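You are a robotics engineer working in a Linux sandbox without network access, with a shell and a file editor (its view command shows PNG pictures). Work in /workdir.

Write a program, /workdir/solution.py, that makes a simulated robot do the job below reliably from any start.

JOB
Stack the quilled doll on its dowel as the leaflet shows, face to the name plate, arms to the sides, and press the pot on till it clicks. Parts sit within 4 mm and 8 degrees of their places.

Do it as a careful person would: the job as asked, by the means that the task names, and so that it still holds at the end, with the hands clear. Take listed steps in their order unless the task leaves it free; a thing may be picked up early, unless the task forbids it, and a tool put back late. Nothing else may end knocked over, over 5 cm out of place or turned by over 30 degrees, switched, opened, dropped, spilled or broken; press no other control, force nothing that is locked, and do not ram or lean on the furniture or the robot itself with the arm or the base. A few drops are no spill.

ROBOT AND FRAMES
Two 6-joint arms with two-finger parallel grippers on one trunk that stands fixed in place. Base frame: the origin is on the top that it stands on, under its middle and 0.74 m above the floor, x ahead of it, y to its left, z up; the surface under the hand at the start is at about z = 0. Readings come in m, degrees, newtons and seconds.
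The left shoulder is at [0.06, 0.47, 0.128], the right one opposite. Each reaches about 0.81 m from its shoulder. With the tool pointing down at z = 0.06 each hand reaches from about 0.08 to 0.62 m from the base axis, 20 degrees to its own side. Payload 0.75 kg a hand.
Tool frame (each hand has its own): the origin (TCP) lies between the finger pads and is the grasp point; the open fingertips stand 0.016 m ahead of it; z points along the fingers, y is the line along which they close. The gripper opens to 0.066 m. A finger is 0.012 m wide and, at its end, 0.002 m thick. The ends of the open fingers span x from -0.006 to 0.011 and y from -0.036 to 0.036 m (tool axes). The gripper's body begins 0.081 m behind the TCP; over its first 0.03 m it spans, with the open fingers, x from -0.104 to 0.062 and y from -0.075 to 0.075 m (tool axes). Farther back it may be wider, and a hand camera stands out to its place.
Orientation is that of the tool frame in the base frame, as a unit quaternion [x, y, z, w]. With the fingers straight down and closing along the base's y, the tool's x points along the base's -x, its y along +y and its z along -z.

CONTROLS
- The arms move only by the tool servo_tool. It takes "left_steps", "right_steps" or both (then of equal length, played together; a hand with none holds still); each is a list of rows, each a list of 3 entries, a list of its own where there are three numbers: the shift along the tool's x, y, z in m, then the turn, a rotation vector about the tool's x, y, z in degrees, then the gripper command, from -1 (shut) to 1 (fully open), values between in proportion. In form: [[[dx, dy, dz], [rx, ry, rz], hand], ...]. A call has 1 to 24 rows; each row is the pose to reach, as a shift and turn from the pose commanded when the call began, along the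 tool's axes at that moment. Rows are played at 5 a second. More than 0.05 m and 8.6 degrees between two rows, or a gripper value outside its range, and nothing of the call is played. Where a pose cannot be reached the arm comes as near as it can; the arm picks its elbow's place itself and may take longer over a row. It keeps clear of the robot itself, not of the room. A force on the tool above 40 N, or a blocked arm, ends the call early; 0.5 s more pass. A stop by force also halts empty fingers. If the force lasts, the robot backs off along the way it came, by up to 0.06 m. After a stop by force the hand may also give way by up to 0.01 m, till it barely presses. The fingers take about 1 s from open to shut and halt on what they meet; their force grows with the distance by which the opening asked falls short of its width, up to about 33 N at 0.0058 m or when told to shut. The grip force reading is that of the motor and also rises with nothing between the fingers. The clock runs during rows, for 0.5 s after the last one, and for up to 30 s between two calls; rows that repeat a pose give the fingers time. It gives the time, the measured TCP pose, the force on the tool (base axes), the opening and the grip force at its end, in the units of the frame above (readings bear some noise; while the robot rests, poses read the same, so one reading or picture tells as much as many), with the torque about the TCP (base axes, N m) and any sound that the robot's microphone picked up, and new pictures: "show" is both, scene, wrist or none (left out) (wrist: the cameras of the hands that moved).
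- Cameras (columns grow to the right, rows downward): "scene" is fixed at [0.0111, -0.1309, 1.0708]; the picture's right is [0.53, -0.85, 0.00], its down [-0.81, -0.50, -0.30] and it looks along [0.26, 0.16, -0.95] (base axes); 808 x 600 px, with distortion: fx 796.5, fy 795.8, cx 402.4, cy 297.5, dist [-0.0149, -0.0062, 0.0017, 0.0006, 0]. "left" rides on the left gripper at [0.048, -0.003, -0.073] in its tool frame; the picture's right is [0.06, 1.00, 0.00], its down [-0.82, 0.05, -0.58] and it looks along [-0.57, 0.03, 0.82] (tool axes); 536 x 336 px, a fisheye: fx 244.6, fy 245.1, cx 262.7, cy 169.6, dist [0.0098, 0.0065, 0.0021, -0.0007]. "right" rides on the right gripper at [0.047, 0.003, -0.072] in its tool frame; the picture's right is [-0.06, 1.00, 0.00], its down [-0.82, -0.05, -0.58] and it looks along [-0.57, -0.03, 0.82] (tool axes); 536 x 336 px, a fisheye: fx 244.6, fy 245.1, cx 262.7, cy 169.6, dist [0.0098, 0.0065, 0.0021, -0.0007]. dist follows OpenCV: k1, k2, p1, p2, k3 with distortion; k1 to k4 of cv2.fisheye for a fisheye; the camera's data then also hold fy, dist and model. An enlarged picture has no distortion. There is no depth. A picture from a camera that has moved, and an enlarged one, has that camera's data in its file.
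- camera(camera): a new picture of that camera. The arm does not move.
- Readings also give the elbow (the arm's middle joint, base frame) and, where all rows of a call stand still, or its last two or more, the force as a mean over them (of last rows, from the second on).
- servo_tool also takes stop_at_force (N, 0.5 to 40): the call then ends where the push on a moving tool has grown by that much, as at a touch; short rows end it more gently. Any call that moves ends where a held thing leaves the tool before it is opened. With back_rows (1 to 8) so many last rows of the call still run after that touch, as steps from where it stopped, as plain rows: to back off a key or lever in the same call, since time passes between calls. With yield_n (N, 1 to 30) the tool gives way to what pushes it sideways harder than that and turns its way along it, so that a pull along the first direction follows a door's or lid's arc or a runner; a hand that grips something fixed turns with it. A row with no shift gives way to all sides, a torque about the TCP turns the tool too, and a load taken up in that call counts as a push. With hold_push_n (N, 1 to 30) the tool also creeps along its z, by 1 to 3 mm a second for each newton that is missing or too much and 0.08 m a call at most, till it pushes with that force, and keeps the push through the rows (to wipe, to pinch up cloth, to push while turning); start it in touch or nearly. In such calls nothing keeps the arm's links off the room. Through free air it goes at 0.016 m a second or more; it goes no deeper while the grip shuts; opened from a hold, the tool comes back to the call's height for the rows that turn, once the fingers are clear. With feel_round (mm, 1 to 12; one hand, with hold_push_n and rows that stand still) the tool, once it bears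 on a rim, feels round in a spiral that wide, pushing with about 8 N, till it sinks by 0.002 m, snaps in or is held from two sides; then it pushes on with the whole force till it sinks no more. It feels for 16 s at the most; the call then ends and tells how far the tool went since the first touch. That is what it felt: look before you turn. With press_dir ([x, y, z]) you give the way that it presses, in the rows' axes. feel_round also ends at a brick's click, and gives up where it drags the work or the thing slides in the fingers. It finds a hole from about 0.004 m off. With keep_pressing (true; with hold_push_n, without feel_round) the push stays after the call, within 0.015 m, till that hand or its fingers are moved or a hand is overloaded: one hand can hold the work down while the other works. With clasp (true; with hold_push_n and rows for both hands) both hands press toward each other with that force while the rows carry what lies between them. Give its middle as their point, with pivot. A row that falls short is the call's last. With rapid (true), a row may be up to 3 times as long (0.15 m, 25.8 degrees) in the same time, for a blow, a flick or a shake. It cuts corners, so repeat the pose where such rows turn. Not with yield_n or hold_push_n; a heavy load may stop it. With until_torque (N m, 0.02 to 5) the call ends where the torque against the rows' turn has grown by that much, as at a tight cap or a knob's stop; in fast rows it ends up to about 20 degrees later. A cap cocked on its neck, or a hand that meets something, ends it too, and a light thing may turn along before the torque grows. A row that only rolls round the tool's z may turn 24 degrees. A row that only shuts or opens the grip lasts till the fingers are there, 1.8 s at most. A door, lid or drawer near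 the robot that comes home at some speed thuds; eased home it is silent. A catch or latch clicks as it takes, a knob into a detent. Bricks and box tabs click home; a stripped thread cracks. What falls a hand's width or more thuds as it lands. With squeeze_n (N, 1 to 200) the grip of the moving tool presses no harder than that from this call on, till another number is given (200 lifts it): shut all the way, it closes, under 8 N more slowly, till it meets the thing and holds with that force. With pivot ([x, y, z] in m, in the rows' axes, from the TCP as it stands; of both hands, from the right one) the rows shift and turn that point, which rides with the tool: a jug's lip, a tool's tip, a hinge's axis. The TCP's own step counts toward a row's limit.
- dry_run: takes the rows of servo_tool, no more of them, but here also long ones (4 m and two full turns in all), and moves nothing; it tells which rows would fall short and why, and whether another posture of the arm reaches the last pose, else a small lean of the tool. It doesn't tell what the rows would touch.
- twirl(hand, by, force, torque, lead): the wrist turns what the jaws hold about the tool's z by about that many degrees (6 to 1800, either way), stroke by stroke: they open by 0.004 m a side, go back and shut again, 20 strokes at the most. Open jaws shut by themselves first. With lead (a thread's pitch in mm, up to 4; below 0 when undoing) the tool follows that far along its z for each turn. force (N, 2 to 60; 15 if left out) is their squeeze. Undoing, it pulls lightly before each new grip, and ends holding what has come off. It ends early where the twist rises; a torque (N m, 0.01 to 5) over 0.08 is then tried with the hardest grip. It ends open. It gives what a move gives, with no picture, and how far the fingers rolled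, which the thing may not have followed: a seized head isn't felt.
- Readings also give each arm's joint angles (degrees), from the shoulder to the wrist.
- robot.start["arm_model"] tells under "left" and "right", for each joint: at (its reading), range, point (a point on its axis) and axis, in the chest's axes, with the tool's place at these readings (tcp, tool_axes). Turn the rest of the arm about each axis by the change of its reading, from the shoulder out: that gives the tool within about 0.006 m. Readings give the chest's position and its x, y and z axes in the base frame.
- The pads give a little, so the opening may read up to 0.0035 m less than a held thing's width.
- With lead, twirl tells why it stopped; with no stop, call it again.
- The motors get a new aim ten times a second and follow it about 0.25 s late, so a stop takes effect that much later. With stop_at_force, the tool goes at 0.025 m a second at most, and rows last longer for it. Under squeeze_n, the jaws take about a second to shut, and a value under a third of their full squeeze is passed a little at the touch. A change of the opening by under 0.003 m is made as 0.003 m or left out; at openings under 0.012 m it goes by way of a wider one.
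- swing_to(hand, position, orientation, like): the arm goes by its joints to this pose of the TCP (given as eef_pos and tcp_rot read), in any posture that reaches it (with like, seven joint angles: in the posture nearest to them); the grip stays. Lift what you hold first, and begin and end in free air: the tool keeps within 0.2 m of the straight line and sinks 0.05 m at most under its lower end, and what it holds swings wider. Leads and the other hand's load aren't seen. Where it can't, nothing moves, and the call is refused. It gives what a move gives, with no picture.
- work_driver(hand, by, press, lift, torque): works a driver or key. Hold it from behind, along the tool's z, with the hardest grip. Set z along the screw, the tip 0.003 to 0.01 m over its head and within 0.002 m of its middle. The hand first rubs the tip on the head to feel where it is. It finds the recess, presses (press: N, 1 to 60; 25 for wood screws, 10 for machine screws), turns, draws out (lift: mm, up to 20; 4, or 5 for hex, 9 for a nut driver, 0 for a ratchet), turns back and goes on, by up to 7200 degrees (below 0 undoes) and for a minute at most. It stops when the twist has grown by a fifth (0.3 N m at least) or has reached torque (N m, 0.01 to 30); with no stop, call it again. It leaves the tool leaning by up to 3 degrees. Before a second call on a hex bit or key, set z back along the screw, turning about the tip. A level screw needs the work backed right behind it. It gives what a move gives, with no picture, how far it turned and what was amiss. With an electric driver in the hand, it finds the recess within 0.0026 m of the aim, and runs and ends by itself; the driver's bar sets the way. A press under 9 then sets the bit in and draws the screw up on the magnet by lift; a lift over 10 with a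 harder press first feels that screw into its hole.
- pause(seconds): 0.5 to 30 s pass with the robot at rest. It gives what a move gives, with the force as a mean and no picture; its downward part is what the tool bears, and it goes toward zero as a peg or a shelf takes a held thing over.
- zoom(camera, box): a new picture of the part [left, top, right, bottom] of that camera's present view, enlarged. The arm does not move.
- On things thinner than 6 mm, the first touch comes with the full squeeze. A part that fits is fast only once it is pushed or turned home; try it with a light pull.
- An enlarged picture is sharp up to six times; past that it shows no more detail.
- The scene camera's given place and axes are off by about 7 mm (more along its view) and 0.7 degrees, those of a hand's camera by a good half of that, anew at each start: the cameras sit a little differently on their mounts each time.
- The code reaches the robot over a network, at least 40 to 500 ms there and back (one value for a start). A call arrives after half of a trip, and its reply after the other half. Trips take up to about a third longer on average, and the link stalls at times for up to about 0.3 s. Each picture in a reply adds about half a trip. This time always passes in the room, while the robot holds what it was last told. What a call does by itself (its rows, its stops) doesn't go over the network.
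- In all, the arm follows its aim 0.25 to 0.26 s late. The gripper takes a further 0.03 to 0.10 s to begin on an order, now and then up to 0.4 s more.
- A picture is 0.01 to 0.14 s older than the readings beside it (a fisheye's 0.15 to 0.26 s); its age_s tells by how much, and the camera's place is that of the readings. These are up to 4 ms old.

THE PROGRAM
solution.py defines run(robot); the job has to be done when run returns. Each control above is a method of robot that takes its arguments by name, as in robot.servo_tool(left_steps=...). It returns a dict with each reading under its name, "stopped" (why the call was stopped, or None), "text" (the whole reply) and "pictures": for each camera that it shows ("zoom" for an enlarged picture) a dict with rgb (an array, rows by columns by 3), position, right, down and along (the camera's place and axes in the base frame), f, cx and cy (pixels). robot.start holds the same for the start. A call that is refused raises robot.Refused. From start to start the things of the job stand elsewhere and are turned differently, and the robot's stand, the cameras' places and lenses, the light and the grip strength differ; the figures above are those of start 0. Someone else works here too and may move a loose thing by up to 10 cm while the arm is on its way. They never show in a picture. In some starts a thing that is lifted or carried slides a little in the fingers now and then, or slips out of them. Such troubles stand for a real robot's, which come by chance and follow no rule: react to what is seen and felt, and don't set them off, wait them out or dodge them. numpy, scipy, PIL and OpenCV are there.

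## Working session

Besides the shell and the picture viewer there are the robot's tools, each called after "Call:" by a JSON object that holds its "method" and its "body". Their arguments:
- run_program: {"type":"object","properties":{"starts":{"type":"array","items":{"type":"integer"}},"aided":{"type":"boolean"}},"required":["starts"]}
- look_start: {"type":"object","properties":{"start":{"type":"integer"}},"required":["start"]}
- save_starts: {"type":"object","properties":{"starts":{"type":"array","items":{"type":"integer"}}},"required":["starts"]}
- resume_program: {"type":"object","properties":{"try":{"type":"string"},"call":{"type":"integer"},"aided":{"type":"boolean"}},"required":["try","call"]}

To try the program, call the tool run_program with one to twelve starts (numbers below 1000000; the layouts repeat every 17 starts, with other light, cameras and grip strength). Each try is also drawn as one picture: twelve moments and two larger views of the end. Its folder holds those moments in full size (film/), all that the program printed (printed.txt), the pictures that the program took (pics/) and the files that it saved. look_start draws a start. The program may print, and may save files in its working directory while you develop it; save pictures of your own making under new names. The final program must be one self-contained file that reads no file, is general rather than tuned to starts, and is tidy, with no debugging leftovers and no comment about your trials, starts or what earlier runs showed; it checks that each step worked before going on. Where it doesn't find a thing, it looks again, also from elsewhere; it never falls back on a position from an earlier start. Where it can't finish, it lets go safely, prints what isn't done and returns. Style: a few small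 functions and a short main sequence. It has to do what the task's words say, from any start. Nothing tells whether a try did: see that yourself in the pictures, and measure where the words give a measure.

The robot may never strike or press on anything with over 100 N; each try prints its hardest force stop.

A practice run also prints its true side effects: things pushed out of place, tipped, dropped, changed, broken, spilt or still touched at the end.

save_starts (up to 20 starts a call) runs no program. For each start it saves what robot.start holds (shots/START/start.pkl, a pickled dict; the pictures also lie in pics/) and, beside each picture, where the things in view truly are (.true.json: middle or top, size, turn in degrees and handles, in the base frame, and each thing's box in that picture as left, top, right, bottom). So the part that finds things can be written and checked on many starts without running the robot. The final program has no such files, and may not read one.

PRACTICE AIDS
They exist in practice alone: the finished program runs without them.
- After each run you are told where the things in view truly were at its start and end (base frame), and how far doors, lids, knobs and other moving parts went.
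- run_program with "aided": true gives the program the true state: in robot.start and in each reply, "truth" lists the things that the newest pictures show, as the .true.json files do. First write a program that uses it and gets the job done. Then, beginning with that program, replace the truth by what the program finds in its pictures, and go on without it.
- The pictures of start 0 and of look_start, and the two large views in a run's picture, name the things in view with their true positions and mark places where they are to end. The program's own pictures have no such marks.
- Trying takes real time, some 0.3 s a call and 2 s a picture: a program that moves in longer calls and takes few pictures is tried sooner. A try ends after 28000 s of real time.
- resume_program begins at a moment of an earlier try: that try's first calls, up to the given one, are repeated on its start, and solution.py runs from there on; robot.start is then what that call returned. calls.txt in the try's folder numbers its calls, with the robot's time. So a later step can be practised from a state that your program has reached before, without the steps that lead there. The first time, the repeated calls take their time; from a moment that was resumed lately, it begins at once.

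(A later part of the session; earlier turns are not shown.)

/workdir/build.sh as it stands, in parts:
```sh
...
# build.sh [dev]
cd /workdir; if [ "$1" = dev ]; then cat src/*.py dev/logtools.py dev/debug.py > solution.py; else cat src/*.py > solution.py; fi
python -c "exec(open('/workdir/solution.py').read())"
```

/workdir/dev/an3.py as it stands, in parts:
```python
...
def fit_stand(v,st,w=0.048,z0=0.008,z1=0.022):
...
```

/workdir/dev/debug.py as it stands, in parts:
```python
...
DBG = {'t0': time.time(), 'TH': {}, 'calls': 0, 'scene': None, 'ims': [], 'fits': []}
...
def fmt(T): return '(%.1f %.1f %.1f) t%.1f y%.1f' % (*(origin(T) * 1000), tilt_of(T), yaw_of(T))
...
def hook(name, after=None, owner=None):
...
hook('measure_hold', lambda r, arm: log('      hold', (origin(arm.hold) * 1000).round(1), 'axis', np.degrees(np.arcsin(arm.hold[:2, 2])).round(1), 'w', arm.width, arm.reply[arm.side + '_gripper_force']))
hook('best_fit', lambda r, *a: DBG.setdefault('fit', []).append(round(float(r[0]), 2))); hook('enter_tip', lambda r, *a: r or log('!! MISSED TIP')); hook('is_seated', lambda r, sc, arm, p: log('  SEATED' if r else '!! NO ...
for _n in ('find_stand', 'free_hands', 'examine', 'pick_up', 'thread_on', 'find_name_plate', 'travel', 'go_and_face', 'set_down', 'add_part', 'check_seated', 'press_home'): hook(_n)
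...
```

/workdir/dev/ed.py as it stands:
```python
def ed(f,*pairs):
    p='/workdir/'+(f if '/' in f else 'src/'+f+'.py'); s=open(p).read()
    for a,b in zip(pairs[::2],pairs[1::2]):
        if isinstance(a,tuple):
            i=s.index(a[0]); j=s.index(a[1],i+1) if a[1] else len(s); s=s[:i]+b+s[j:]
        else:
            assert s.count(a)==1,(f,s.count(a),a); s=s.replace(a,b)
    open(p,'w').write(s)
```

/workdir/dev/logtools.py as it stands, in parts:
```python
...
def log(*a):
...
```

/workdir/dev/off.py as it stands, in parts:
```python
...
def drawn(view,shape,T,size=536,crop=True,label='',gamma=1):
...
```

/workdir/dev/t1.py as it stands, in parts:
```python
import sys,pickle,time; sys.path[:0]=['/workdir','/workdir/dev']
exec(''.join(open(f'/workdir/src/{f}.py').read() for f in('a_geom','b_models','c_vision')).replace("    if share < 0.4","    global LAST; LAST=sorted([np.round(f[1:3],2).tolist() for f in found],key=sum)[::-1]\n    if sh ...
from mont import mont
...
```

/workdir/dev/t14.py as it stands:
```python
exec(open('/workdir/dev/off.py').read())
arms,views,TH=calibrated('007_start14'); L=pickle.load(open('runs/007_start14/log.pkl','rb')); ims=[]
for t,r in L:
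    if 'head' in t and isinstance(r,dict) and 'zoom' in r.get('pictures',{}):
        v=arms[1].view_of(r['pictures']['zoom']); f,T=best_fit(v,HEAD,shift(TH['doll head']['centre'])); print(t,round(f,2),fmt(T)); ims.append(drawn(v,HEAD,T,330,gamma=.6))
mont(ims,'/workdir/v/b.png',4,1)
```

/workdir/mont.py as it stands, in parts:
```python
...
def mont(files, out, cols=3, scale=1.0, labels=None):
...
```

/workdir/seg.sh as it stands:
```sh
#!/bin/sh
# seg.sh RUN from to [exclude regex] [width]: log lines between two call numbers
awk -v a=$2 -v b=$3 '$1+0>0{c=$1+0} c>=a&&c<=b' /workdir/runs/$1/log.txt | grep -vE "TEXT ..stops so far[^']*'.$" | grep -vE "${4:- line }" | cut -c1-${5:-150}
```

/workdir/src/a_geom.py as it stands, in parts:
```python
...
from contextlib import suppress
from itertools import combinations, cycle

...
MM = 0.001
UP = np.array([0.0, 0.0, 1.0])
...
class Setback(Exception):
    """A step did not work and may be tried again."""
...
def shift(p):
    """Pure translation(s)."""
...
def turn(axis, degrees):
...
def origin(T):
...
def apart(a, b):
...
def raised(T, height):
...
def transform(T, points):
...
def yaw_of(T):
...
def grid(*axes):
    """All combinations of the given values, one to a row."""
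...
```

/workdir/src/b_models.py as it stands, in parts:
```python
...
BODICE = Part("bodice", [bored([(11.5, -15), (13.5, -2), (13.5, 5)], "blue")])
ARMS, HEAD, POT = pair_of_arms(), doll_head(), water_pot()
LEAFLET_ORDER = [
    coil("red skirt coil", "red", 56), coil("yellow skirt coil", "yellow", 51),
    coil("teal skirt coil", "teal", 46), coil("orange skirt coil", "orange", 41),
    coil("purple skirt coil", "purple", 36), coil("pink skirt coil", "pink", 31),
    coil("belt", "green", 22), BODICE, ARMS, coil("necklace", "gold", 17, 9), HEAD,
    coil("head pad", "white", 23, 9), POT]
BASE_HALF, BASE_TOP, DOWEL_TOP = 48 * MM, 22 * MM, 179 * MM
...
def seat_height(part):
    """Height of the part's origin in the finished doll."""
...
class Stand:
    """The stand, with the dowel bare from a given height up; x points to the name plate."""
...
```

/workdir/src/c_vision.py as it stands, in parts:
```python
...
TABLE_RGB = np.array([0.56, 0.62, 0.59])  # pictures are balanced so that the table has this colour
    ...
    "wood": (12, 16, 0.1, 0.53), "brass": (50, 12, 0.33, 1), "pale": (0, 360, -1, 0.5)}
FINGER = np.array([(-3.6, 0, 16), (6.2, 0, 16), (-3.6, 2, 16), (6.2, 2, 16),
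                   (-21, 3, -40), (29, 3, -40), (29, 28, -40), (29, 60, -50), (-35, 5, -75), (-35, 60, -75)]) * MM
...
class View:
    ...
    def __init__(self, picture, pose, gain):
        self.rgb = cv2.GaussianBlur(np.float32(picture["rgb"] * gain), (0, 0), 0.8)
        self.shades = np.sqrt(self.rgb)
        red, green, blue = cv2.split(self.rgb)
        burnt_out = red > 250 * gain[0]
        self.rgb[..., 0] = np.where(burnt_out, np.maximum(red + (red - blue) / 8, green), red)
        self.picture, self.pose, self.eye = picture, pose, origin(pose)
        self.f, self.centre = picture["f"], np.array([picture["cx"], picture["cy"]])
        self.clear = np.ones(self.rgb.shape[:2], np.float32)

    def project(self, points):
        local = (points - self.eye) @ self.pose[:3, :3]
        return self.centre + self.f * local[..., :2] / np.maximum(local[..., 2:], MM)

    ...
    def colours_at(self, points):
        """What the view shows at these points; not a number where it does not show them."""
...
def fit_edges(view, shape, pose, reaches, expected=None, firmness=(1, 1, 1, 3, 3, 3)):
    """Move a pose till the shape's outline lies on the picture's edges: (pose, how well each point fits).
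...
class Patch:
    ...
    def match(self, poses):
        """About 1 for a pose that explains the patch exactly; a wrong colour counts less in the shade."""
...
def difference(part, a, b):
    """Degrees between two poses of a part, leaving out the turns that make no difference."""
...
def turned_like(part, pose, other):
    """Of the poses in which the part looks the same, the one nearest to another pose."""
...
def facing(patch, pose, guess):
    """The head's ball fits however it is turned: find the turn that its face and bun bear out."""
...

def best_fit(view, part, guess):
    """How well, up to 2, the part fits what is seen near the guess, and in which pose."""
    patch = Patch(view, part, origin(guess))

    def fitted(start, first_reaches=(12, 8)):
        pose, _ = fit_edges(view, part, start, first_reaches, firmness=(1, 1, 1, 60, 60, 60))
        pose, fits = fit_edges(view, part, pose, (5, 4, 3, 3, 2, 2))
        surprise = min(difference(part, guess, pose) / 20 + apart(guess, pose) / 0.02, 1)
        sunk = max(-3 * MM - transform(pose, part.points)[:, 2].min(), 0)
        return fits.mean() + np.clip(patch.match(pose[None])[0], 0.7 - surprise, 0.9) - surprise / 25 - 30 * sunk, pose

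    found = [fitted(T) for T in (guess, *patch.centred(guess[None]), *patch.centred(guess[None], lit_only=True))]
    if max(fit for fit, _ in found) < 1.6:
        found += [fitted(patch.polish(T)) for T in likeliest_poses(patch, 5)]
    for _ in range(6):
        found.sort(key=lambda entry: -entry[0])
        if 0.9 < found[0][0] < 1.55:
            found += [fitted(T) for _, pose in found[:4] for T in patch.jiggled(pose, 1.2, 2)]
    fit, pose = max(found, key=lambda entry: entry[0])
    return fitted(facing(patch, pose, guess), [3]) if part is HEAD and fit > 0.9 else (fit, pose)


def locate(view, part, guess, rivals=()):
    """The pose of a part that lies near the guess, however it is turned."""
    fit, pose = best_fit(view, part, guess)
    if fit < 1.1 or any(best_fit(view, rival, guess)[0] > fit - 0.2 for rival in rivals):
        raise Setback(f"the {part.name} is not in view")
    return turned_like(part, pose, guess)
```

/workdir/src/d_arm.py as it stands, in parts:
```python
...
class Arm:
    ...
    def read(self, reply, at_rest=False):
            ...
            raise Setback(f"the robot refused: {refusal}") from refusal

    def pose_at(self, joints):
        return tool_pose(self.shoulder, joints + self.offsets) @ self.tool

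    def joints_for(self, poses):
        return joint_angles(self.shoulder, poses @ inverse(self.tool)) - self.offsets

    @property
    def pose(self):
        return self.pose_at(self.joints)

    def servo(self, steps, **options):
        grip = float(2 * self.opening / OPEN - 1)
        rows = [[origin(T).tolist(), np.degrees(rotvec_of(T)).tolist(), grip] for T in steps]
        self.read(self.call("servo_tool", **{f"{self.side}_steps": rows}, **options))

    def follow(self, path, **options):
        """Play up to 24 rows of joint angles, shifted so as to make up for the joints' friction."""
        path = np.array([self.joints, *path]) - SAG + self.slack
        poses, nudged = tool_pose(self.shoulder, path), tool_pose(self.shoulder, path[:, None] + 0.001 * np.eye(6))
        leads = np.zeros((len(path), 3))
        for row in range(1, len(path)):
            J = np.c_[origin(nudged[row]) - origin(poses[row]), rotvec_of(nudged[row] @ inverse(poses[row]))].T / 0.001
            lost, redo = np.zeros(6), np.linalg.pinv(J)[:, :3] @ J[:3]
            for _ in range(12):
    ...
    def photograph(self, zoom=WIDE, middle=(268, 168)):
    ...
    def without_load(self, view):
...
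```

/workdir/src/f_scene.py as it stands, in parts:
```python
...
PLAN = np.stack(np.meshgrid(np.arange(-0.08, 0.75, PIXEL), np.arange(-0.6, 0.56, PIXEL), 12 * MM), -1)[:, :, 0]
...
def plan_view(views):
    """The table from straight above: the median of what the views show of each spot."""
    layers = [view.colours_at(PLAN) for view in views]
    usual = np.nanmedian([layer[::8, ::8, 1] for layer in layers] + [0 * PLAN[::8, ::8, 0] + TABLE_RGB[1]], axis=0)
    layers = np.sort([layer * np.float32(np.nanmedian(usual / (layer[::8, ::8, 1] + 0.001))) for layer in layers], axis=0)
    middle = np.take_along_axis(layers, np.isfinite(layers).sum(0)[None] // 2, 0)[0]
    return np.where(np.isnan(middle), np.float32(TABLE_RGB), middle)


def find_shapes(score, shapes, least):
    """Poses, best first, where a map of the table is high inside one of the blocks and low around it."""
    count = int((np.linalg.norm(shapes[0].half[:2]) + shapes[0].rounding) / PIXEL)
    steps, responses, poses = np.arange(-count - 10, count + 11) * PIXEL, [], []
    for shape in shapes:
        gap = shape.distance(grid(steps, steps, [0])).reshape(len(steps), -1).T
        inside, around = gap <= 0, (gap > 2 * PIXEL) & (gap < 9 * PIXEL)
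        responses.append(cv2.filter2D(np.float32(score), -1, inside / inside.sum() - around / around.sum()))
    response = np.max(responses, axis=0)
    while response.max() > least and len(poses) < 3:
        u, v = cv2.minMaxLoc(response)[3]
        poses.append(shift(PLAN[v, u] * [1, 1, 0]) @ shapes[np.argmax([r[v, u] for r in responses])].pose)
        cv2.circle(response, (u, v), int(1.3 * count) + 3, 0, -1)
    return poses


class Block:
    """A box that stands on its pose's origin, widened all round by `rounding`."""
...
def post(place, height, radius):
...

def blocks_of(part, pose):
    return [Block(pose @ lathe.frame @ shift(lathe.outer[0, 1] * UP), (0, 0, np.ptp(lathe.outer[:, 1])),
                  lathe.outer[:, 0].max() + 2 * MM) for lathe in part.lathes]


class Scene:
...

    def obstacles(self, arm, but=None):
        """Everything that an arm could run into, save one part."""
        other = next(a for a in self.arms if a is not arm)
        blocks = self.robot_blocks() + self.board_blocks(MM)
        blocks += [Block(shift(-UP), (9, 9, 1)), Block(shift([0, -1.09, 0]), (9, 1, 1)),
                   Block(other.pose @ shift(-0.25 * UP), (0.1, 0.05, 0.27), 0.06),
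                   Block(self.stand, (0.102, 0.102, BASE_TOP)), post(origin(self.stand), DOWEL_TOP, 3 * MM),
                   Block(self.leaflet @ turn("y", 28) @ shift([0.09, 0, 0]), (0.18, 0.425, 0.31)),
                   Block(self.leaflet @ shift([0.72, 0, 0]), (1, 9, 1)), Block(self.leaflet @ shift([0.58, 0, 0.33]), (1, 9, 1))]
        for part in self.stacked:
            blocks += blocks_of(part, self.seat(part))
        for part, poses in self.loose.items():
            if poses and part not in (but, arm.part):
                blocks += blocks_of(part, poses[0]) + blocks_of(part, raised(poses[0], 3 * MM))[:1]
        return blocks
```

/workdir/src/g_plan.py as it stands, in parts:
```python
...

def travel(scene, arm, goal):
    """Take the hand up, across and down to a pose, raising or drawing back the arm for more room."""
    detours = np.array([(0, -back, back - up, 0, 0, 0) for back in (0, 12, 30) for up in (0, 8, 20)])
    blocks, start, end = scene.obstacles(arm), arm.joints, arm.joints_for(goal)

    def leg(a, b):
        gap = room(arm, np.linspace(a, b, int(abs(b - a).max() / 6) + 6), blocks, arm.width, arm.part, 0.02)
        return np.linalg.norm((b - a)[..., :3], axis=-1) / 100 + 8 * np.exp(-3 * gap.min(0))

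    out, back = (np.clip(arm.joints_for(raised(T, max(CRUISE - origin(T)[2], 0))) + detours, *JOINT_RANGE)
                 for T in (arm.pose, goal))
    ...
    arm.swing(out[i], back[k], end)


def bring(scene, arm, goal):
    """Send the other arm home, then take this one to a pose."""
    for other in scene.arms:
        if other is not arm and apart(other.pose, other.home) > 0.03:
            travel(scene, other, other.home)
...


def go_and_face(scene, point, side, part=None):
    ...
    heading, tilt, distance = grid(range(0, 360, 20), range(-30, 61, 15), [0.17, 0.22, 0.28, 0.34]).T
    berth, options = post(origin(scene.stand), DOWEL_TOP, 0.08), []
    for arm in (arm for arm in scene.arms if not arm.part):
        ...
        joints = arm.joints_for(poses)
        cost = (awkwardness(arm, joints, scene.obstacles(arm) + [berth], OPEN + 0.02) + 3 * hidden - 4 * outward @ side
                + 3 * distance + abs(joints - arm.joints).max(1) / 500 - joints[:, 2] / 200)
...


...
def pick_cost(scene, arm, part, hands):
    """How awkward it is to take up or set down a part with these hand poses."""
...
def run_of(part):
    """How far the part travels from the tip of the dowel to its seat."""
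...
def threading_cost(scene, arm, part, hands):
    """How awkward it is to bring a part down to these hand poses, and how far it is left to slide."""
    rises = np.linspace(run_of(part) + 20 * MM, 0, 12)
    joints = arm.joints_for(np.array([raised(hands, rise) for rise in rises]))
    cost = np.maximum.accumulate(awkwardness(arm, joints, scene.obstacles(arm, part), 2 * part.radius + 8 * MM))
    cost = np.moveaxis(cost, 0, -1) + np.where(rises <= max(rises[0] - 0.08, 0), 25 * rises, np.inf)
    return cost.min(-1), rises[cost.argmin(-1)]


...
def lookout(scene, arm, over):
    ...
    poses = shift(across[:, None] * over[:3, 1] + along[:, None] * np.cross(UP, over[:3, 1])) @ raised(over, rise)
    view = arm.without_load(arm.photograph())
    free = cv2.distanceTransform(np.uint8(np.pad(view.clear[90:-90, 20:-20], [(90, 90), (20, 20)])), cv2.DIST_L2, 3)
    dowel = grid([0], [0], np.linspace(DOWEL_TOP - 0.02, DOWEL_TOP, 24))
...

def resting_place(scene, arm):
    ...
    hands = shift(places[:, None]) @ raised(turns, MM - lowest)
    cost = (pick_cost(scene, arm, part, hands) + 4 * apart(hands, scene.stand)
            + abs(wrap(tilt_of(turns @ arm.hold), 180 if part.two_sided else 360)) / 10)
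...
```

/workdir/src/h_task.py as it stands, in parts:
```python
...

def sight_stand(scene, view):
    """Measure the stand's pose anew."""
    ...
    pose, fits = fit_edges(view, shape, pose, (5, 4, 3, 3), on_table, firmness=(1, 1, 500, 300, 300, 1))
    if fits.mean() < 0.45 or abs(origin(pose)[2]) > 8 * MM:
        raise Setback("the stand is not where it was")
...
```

View /workdir/v/a.png

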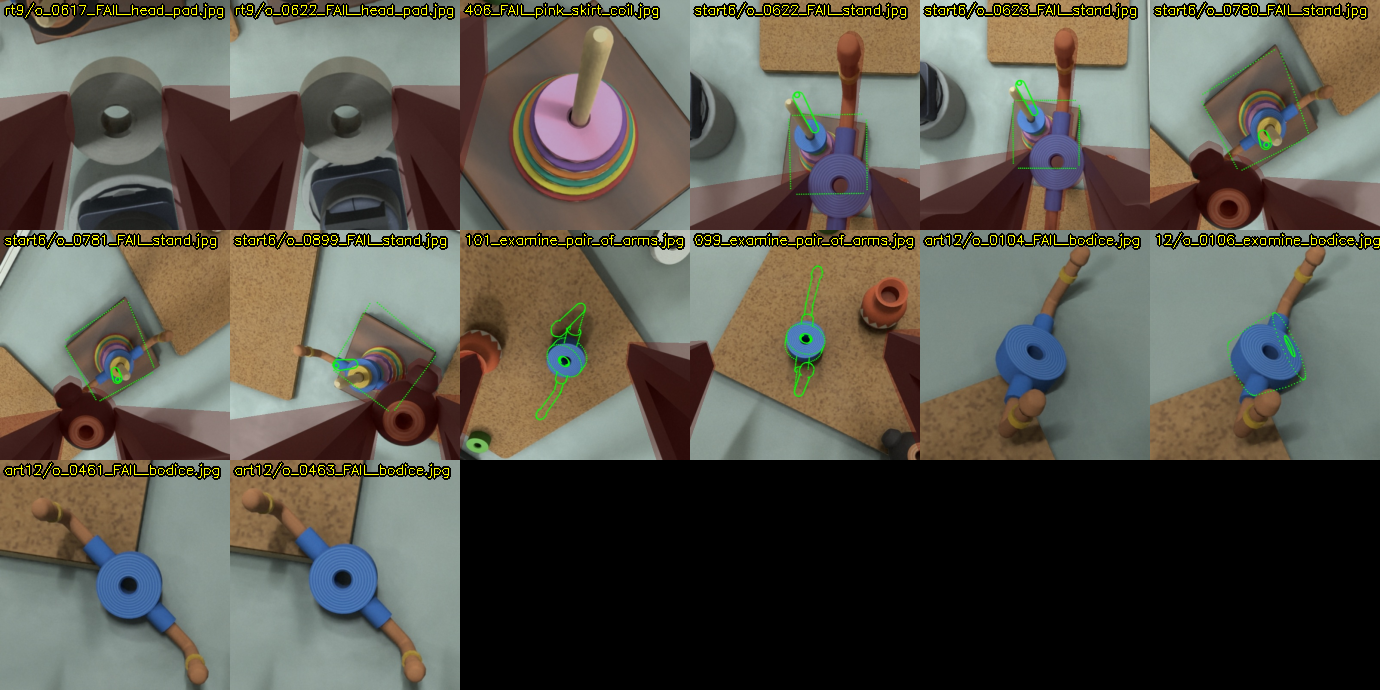

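```bash
cd /workdir && ./seg.sh 017_start9 688 712 'MOVED (skirt|belt|bod|pair|neck)'; grep -h -i "click" runs/017*/log.txt | cut -c1-200 | head; cat > dev/st.py <<'EOF'
import re,glob,sys,numpy as np
S={}
for d in glob.glob('/workdir/runs/'+sys.argv[1]):
    names={(int(m[1])):m[2] for f in glob.glob(d+'/o_*') if (m:=re.search(r'o_(\d+)_(?:examine|approach)_(.*)\.jpg',f))}
    for l in open(d+'/log.txt'):
        m=re.match(r'(\d+) +(examine|approach) \((.*?)\).*fit \[([\d.]+).*?\] \[(.*?)\]',l)
        if m:
            e=np.linalg.norm((np.array(m[3].split(),float)-np.array(m[5].split(),float))[:2])
            S.setdefault((names[int(m[1])][:8],m[2][:2],e<20),[]).append(float(m[4]))
for k,v in sorted(S.items()): print(*k,len(v),sorted(v)[:4] if k[2] else sorted(v)[-4:],np.median(v).round(2))
EOF
python dev/st.py '017*'
```

```text
688   measure_hold (242.1 -202.8 58.3) t1.6 y1.3 share 0.47 fit [1.4] [ 241 -209   62] t1 y-179
      hold [-1.2 -0.2  8.9] axis [20.9  0. ] w 0.0304 14.6
692   measure_hold (219.2 -49.0 225.3) t166.4 y-57.1 share 0.53 fit [1.41] [219 -56 229] t2 y127
      hold [-1.1 -0.2  9.4] axis [-11.9 -11.4] w 0.0301 13.7
693   stand (191.8 -7.2 0.3) t0.0 y-178.1 tilt 0.7 share 0.76 [193 -13  90] t0 y-179
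694 ## MOVED doll stand [0.193, -0.013, 0.09] [0.187, 0.02, 0.09] 0
694 ## MOVED doll head [0.197, -0.012, 0.145] [0.189, 0.017, 0.145] 0
694 ## MOVED head pad coil [0.192, -0.013, 0.163] [0.187, 0.02, 0.163] 0
694 ## MOVED board of skirt coils [0.24, 0.16, 0.004] [0.241, 0.164, 0.004] 0
694    TEXT ['right hand out of reach, approached as far as the arm can: row 19 (row 19: joint 5 at its end (1 is at the shoulder); short by 0.002 m a
694      line z196.6 err [ 4.  -9.9  7. ] F [-3.5, -9.3, 5.1] 0.0301
695    TEXT ['right hand out of reach, approached as far as the arm can: row 1 (row 1: joint 5 at its end (1 is at the shoulder); short by 0.001 m and
695      line z196.6 err [ 3.6 -9.5  7.1] F [-4.1, -8.6, 4.9] 0.0301
696    TEXT ['right hand out of reach, approached as far as the arm can: row 1 (row 1: joint 5 at its end (1 is at the shoulder); short by 0.001 m and
696      line z196.6 err [ 2.6 -8.3  7.3] F [-4.6, -11.2, 4.5] 0.0301
697    TEXT ['right hand out of reach, approached as far as the arm can: row 1 (row 1: joint 5 at its end (1 is at the shoulder); short by 0.001 m and
697      line z196.6 err [ 2.1 -7.2  7.2] F [-4.6, -10.1, 5.4] 0.0301
698    TEXT ['right hand out of reach, approached as far as the arm can: row 1 (row 1: joint 5 at its end (1 is at the shoulder); short by 0.001 m and
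698      line z196.6 err [ 1.9 -7.1  7.2] F [-4.9, -9.4, 5.0] 0.0301
699    TEXT ['right hand out of reach, approached as far as the arm can: row 1 (row 1: joint 5 at its end (1 is at the shoulder); short by 0.001 m and
699      line z196.6 err [ 1.8 -5.9  7.8] F [-5.0, -9.0, 3.7] 0.0301
700    TEXT ['right hand out of reach, approached as far as the arm can: row 1 (row 1: joint 5 at its end (1 is at the shoulder); short by 0.001 m and
700      line z196.6 err [ 1.4 -5.   7.8] F [-4.5, -9.8, 5.5] 0.0301
701    TEXT ['right hand out of reach, approached as far as the arm can: row 1 (row 1: joint 5 at its end (1 is at the shoulder); short by 0.001 m and
701      line z196.6 err [ 1.4 -3.9  8.4] F [-5.0, -9.9, 5.7] 0.0301
701 !! enter_tip the right hand is held back 
702      line z218.3 err [ 2.1  0.8 -2.7] F [2.6, 7.9, -9.1] 0.0301
703      line z231.7 err [ 2.3 -0.4  0.6] F [3.5, 7.3, -7.4] 0.0301
704      line z245.0 err [ 0.5 -0.6 -0.1] F [3.7, 7.5, -8.7] 0.0301
706   measure_hold (189.1 -5.6 253.4) t43.0 y-53.0 share 0.61 fit [1.26] [188 -13 254] t129 y114
      hold [-1.2 -0.2  9.7] axis [-13.4 -11.9] w 0.0301 13.6
709      line z59.1 err [-0.1 -0.3 -0.1] F [-7.2, -8.3, 0.9] 0.0301
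710      line z50.7 err [ 0.5 -0.3 -0.7] F [1.9, 1.1, 4.3] 0.0301
711      line z42.4 err [-0.6  0.9  0.9] F [-6.9, -6.9, 2.4] 0.0301
712      line z34.0 err [ 1.1  0.3 -0.9] F [-1.2, 1.3, 3.8] 0.0301
1086 !! press_home the pot has not clicked 
992 !! press_home the pot has not clicked 
1241 !! press_home the pot has not clicked 
1043 !! press_home the pot has not clicked 
belt ap True 7 [1.67, 1.69, 1.72, 1.75] 1.75
belt ex True 8 [1.72, 1.74, 1.74, 1.77] 1.77
bodice ap True 7 [1.64, 1.68, 1.7, 1.74] 1.74
bodice ex False 1 [1.32] 1.32
bodice ex True 9 [1.63, 1.66, 1.67, 1.69] 1.69
head ap True 18 [1.14, 1.18, 1.24, 1.25] 1.48
head ex True 17 [1.1, 1.15, 1.21, 1.22] 1.41
head_pad ap True 12 [1.64, 1.65, 1.65, 1.66] 1.67
head_pad ex True 15 [1.63, 1.63, 1.65, 1.65] 1.7
necklace ap True 8 [1.66, 1.66, 1.71, 1.72] 1.72
necklace ex True 11 [1.7, 1.72, 1.73, 1.73] 1.73
orange_s ap True 7 [1.62, 1.71, 1.72, 1.73] 1.73
orange_s ex True 7 [1.47, 1.6, 1.66, 1.72] 1.72
pair_of_ ap True 9 [1.47, 1.51, 1.51, 1.53] 1.57
pair_of_ ex False 3 [1.27, 1.28, 1.34] 1.28
pair_of_ ex True 10 [1.32, 1.33, 1.5, 1.5] 1.52
pink_ski ap True 7 [1.68, 1.69, 1.71, 1.75] 1.75
pink_ski ex True 8 [1.51, 1.57, 1.65, 1.66] 1.69
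pot ap True 90 [1.11, 1.12, 1.12, 1.13] 1.28
pot ex True 72 [1.1, 1.1, 1.1, 1.11] 1.24
purple_s ap True 7 [1.76, 1.76, 1.78, 1.78] 1.78
purple_s ex True 9 [1.64, 1.65, 1.69, 1.7] 1.7
red_skir ap True 7 [1.81, 1.81, 1.81, 1.82] 1.82
red_skir ex True 7 [1.56, 1.69, 1.73, 1.73] 1.73
teal_ski ap True 7 [1.71, 1.75, 1.75, 1.76] 1.76
teal_ski ex True 7 [1.59, 1.64, 1.65, 1.7] 1.7
yellow_s ap True 7 [1.67, 1.74, 1.76, 1.78] 1.78
yellow_s ex True 7 [1.62, 1.67, 1.71, 1.73] 1.73
```

```bash
cd /workdir && grep -h TEXT runs/017*/log.txt | sed -E 's/^[0-9]+ +TEXT //; s/[0-9.]+/N/g' | cut -c1-110 | sort | uniq -c | sort -rn | head -12; cat > /tmp/p.py <<'EOF'
exec(open('/workdir/dev/ed.py').read())
ed('a_geom','from itertools','from functools import cached_property\nfrom itertools')
ed('c_vision',('        self.rgb = cv2.GaussianBlur(np.float32(picture','    def project'),'''        self.picture, self.gain, self.pose, self.eye = picture, gain.copy(), pose, origin(pose)
        self.f, self.centre = picture["f"], np.array([picture["cx"], picture["cy"]])
        self.clear = np.ones(picture["rgb"].shape[:2], np.float32)

    def balanced(self):
        return cv2.GaussianBlur(np.float32(self.picture["rgb"] * self.gain), (0, 0), 0.8)

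    @cached_property
    def shades(self):
        return np.sqrt(self.balanced())

    @cached_property
    def rgb(self):
        red, green, blue = cv2.split(self.balanced())
        burnt_out = red > 250 * self.gain[0]
        return cv2.merge([np.where(burnt_out, np.maximum(red + (red - blue) / 8, green), red), green, blue])

''',
'def best_fit(view, part, guess):\n    """How well, up to 2, the part fits what is seen near the guess, and in which pose."""','def ranked_fits(view, part, guess):\n    """Poses that the part may have near the guess, best first, each with how well it fits (up to 2)."""',
('    fit, pose = max(found, key=lambda entry: entry[0])',None),'''    found.sort(key=lambda entry: -entry[0])
    if part is HEAD and found[0][0] > 0.9:
        found.insert(0, fitted(facing(patch, found[0][1], guess), [3]))
    return found


def locate(view, part, guess, enough=2):
    """The pose of a part near the guess, however it is turned; a poorer fit is `enough` if it is as guessed."""
    for fit, pose in ranked_fits(view, part, guess):
        as_guessed = difference(part, guess, pose) < 15 and apart(guess, pose) < 9 * MM
        if fit > CONVINCING.get(part, 1.38) or as_guessed and fit > enough:
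            return turned_like(part, pose, guess)
    raise Setback(f"the {part.name} is not in view")

''','FINGER = np.array','CONVINCING = {HEAD: 1.15, ARMS: 1.25, BODICE: 1.48}\nFINGER = np.array')
ed('f_scene',('    layers = [view.colours_at(PLAN) for','\n\ndef find_shapes'),'''    greens = [view.colours_at(PLAN[::8, ::8])[..., 1] + 0.001 for view in views]
    usual = np.nanmedian(greens + [np.full_like(greens[0], TABLE_RGB[1])], axis=0)
    strips = []
    for strip in np.array_split(PLAN, 8):
        layers = np.sort([view.colours_at(strip) * np.nanmedian(usual / green) for view, green in zip(views, greens)], axis=0)
        strips.append(np.take_along_axis(layers, np.isfinite(layers).sum(0)[None] // 2, 0)[0])
    return np.vstack([np.where(np.isnan(strip), np.float32(TABLE_RGB), strip) for strip in strips])
''',
'''    def obstacles(self, arm, but=None):
        """Everything that an arm could run into, save one part."""
        other = next(a for a in self.arms if a is not arm)
''','''    def other(self, arm):
        return next(other for other in self.arms if other is not arm)

    def obstacles(self, arm, but=None):
        """Everything, save one part, that an arm could run into while the other arm is at home."""
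''',
'''Block(shift([0, -1.09, 0]), (9, 1, 1)),
                   Block(other.pose @ shift(-0.25 * UP), (0.1, 0.05, 0.27), 0.06),
''','''Block(shift([0, -1.09, 0]), (9, 1, 1)), hand_block(self.other(arm).home),
''',
'def blocks_of(','''def hand_block(pose):
    return Block(pose @ shift(-0.25 * UP), (0.1, 0.05, 0.27), 0.06)


def blocks_of(''')
ed('g_plan','blocks, start, end = scene.obstacles(arm), arm.joints, arm.joints_for(goal)','blocks, start, end = scene.obstacles(arm) + [hand_block(scene.other(arm).pose)], arm.joints, arm.joints_for(goal)',
('    for other in scene.arms:\n        if other is not arm','    travel(scene, arm, goal)'),'''    other = scene.other(arm)
    if not other.is_home:
        travel(scene, other, other.home)
''',
'berth, options = post(origin(scene.stand), DOWEL_TOP, 0.08), []','berth, options = [post(origin(scene.stand), DOWEL_TOP, 0.08), post((0, 0), 0.04, 9)], []','scene.obstacles(arm) + [berth]','scene.obstacles(arm) + berth',
'rises = np.linspace(run_of(part) + 20 * MM, 0, 12)','rises = (run_of(part) + 20 * MM) * np.linspace(1, 0, 14) ** 1.3',
'max(rises[0] - 0.08, 0), 25','max(rises[0] - 0.08, 6 * MM * (part is not POT)), 25',
'    cost = (pick_cost(scene, arm, part, hands) + 4 *','    cost = (np.array([pick_cost(scene, arm, part, hand) for hand in hands]) + 4 *',
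'''    view = arm.without_load(arm.photograph())
''','''    view = arm.without_load(arm.photograph())
''')
ed('d_arm','''    def servo(self''','''    @property
    def is_home(self):
        return apart(self.pose, self.home) < 0.03

    @property
    def is_empty(self):
        """Whether the fingers have shut on nothing thicker than the dowel."""
        return self.width < 7 * MM

    def servo(self''')
for f in('dev/t11.py','dev/t14.py'):
    s=open('/workdir/'+f).read(); import re; s=re.sub(r'best_fit\((v,p,a\[1\]|v,HEAD,shift\(TH\[.doll head.\]\[.centre.\]\))\)',r'ranked_fits(\1)[0]',s); open('/workdir/'+f,'w').write(s)
ed('dev/debug.py',"hook('best_fit', lambda r, *a: DBG.setdefault('fit', []).append(round(float(r[0]), 2)))","hook('ranked_fits', lambda r, *a: DBG.setdefault('fit', []).append(round(float(r[0][0]), 2)))")
EOF
python /tmp/p.py; cat > dev/t16.py <<'EOF'
# stand fits from disturbed guesses
exec(open('/workdir/dev/off.py').read())
rng=np.random.default_rng(1); ims=[]; N=0; S=[]; t=time.time()
class Sc: pass
for i,(n,v,a) in enumerate(fits(sys.argv[1],'stand',lambda c,a:a[0]<12)):
    if i%int(sys.argv[2]) and len(a)==2: continue
    R=[]
    for k in range(2):
        sc=Sc(); sc.stacked=LEAFLET_ORDER[:a[0]]; sc.stand=shift(origin(a[1])*[1,1,0]+rng.normal(size=3)*[3,3,0]*MM)@turn('z',yaw_of(a[1])+rng.normal()*1.5)
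        T,f=fit_stand(sc,v); R.append((T,f.mean(),transform(T,DOWEL_TOP*UP)[0]))
    N+=1; d=np.linalg.norm((R[0][2]-R[1][2])[:2])*1000; S.append(R[0][1])
    if d>0.5 or min(R[0][1],R[1][1])<0.55 or len(a)>2:
        print(n,a[0],len(a),'%.1f'%d,*[fmt(r[0])+' %.2f'%r[1] for r in R]); ims.append(drawn(v,Stand(seat_height(LEAFLET_ORDER[a[0]])),min(R,key=lambda r:r[1])[0],270,label=n))
print(N,np.percentile(S,[0,5,25,50]).round(2),(time.time()-t)/N/2)
if ims: mont(ims[:15],'/workdir/v/a.png',5,1)
EOF
cat > /tmp/p.py <<'EOF'
exec(open('/workdir/dev/ed.py').read())
ed('h_task',('def sight_stand','    if fits.mean() < 0.45'),'''def fit_stand(scene, view):
    shape, last = Stand(seat_height(LEAFLET_ORDER[len(scene.stacked)])), raised(scene.stand, -origin(scene.stand)[2])
    starts = shift(grid([-6, 0, 6], [-6, 0, 6], [0]) * MM) @ last
    rough = [fit_edges(view, shape, start, (18, 12, 8, 6), firmness=(1, 1, 3000, 1e6, 1e6, 1))[0] for start in starts]
    return max((fit_edges(view, shape, pose, (5, 4, 3, 3), last, (1, 1, 500, 300, 300, 1)) for pose in rough),
               key=lambda entry: entry[1].mean())


def sight_stand(scene, view):
    """Measure the stand's pose anew."""
    pose, fits = fit_stand(scene, view)
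''')
EOF
python /tmp/p.py; python dev/t16.py '017*' 1
```

```text
    406 ['stops so far: N, the hardest at N N']
     37 ['right hand out of reach, approached as far as the arm can: row N (row N: joint N at its end (N is at the sho
      3 ['stops so far: N, the hardest at N N', 'stopped in row N (right hand): the force on the tool passed its limit
      1 ['the right forearm leant on something, up to N N', 'stops so far: N, the hardest at N N']
      1 ['stops so far: N, the hardest at N N', 'stopped in row N (right hand): the held thing left the tool; the comm
      1 ['stopped in row N (right hand): the held thing left the tool; the commanded pose is now the measured one']
      1 ['left hand out of reach, approached as far as the arm can: row N (row N: the arm is stretched; short by N m a
      1 ['heard: snap']
      1 ['heard: pop, thud', 'stops so far: N, the hardest at N N']
017_0:770 10 3 0.1 (255.4 -65.3 -1.0) t0.2 y164.4 0.31 (255.4 -65.4 -1.1) t0.2 y164.4 0.31
017_0:775 10 3 35.7 (242.3 -94.3 1.2) t0.0 y-179.6 0.24 (253.9 -60.5 0.1) t0.0 y-178.8 0.22
017_0:781 10 3 0.1 (363.7 -64.3 3.9) t0.1 y164.3 0.76 (363.7 -64.2 3.9) t0.1 y164.3 0.76
017_1:139 0 2 18.4 (194.4 -75.7 -1.0) t0.8 y179.7 0.72 (208.7 -72.2 -5.0) t0.7 y-180.0 0.75
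017_12:138 0 2 9.1 (184.0 -47.0 3.3) t0.5 y176.5 0.81 (191.0 -42.9 -2.2) t0.8 y177.1 0.69
017_6:139 0 3 10.9 (136.4 -4.9 -1.4) t0.4 y179.7 0.35 (127.3 -1.3 -5.6) t0.1 y179.5 0.40
017_6:155 0 2 4.3 (169.3 -43.0 0.9) t0.3 y-7.7 0.70 (171.9 -45.4 3.6) t0.5 y-7.2 0.72
017_6:169 0 2 15.1 (180.3 -39.5 -2.3) t0.4 y172.9 0.73 (167.3 -43.3 3.3) t0.4 y172.6 0.83
017_6:622 8 3 0.0 (168.5 -48.0 0.7) t0.7 y172.4 0.78 (168.5 -48.0 0.7) t0.7 y172.4 0.78
017_6:623 8 3 2.1 (168.5 -47.9 0.7) t0.7 y172.4 0.78 (169.7 -49.5 -0.4) t0.7 y175.1 0.47
017_6:780 10 3 0.0 (168.4 -47.8 2.4) t0.7 y172.6 0.85 (168.4 -47.8 2.4) t0.7 y172.6 0.85
017_6:781 10 3 0.0 (168.4 -47.7 2.6) t0.7 y172.5 0.79 (168.4 -47.7 2.6) t0.7 y172.5 0.79
017_6:899 10 3 0.0 (177.2 -49.2 1.0) t0.8 y172.7 0.51 (177.2 -49.2 0.9) t0.8 y172.7 0.50
017_6:900 10 3 0.0 (177.0 -48.8 0.1) t0.2 y172.4 0.50 (177.0 -48.8 0.0) t0.2 y172.4 0.50
017_6:987 11 2 4.0 (168.6 -48.1 1.4) t0.4 y172.5 0.92 (168.0 -48.1 2.3) t0.7 y173.5 0.56
138 [0.24 0.71 0.82 0.86] 0.2857617018879324
```

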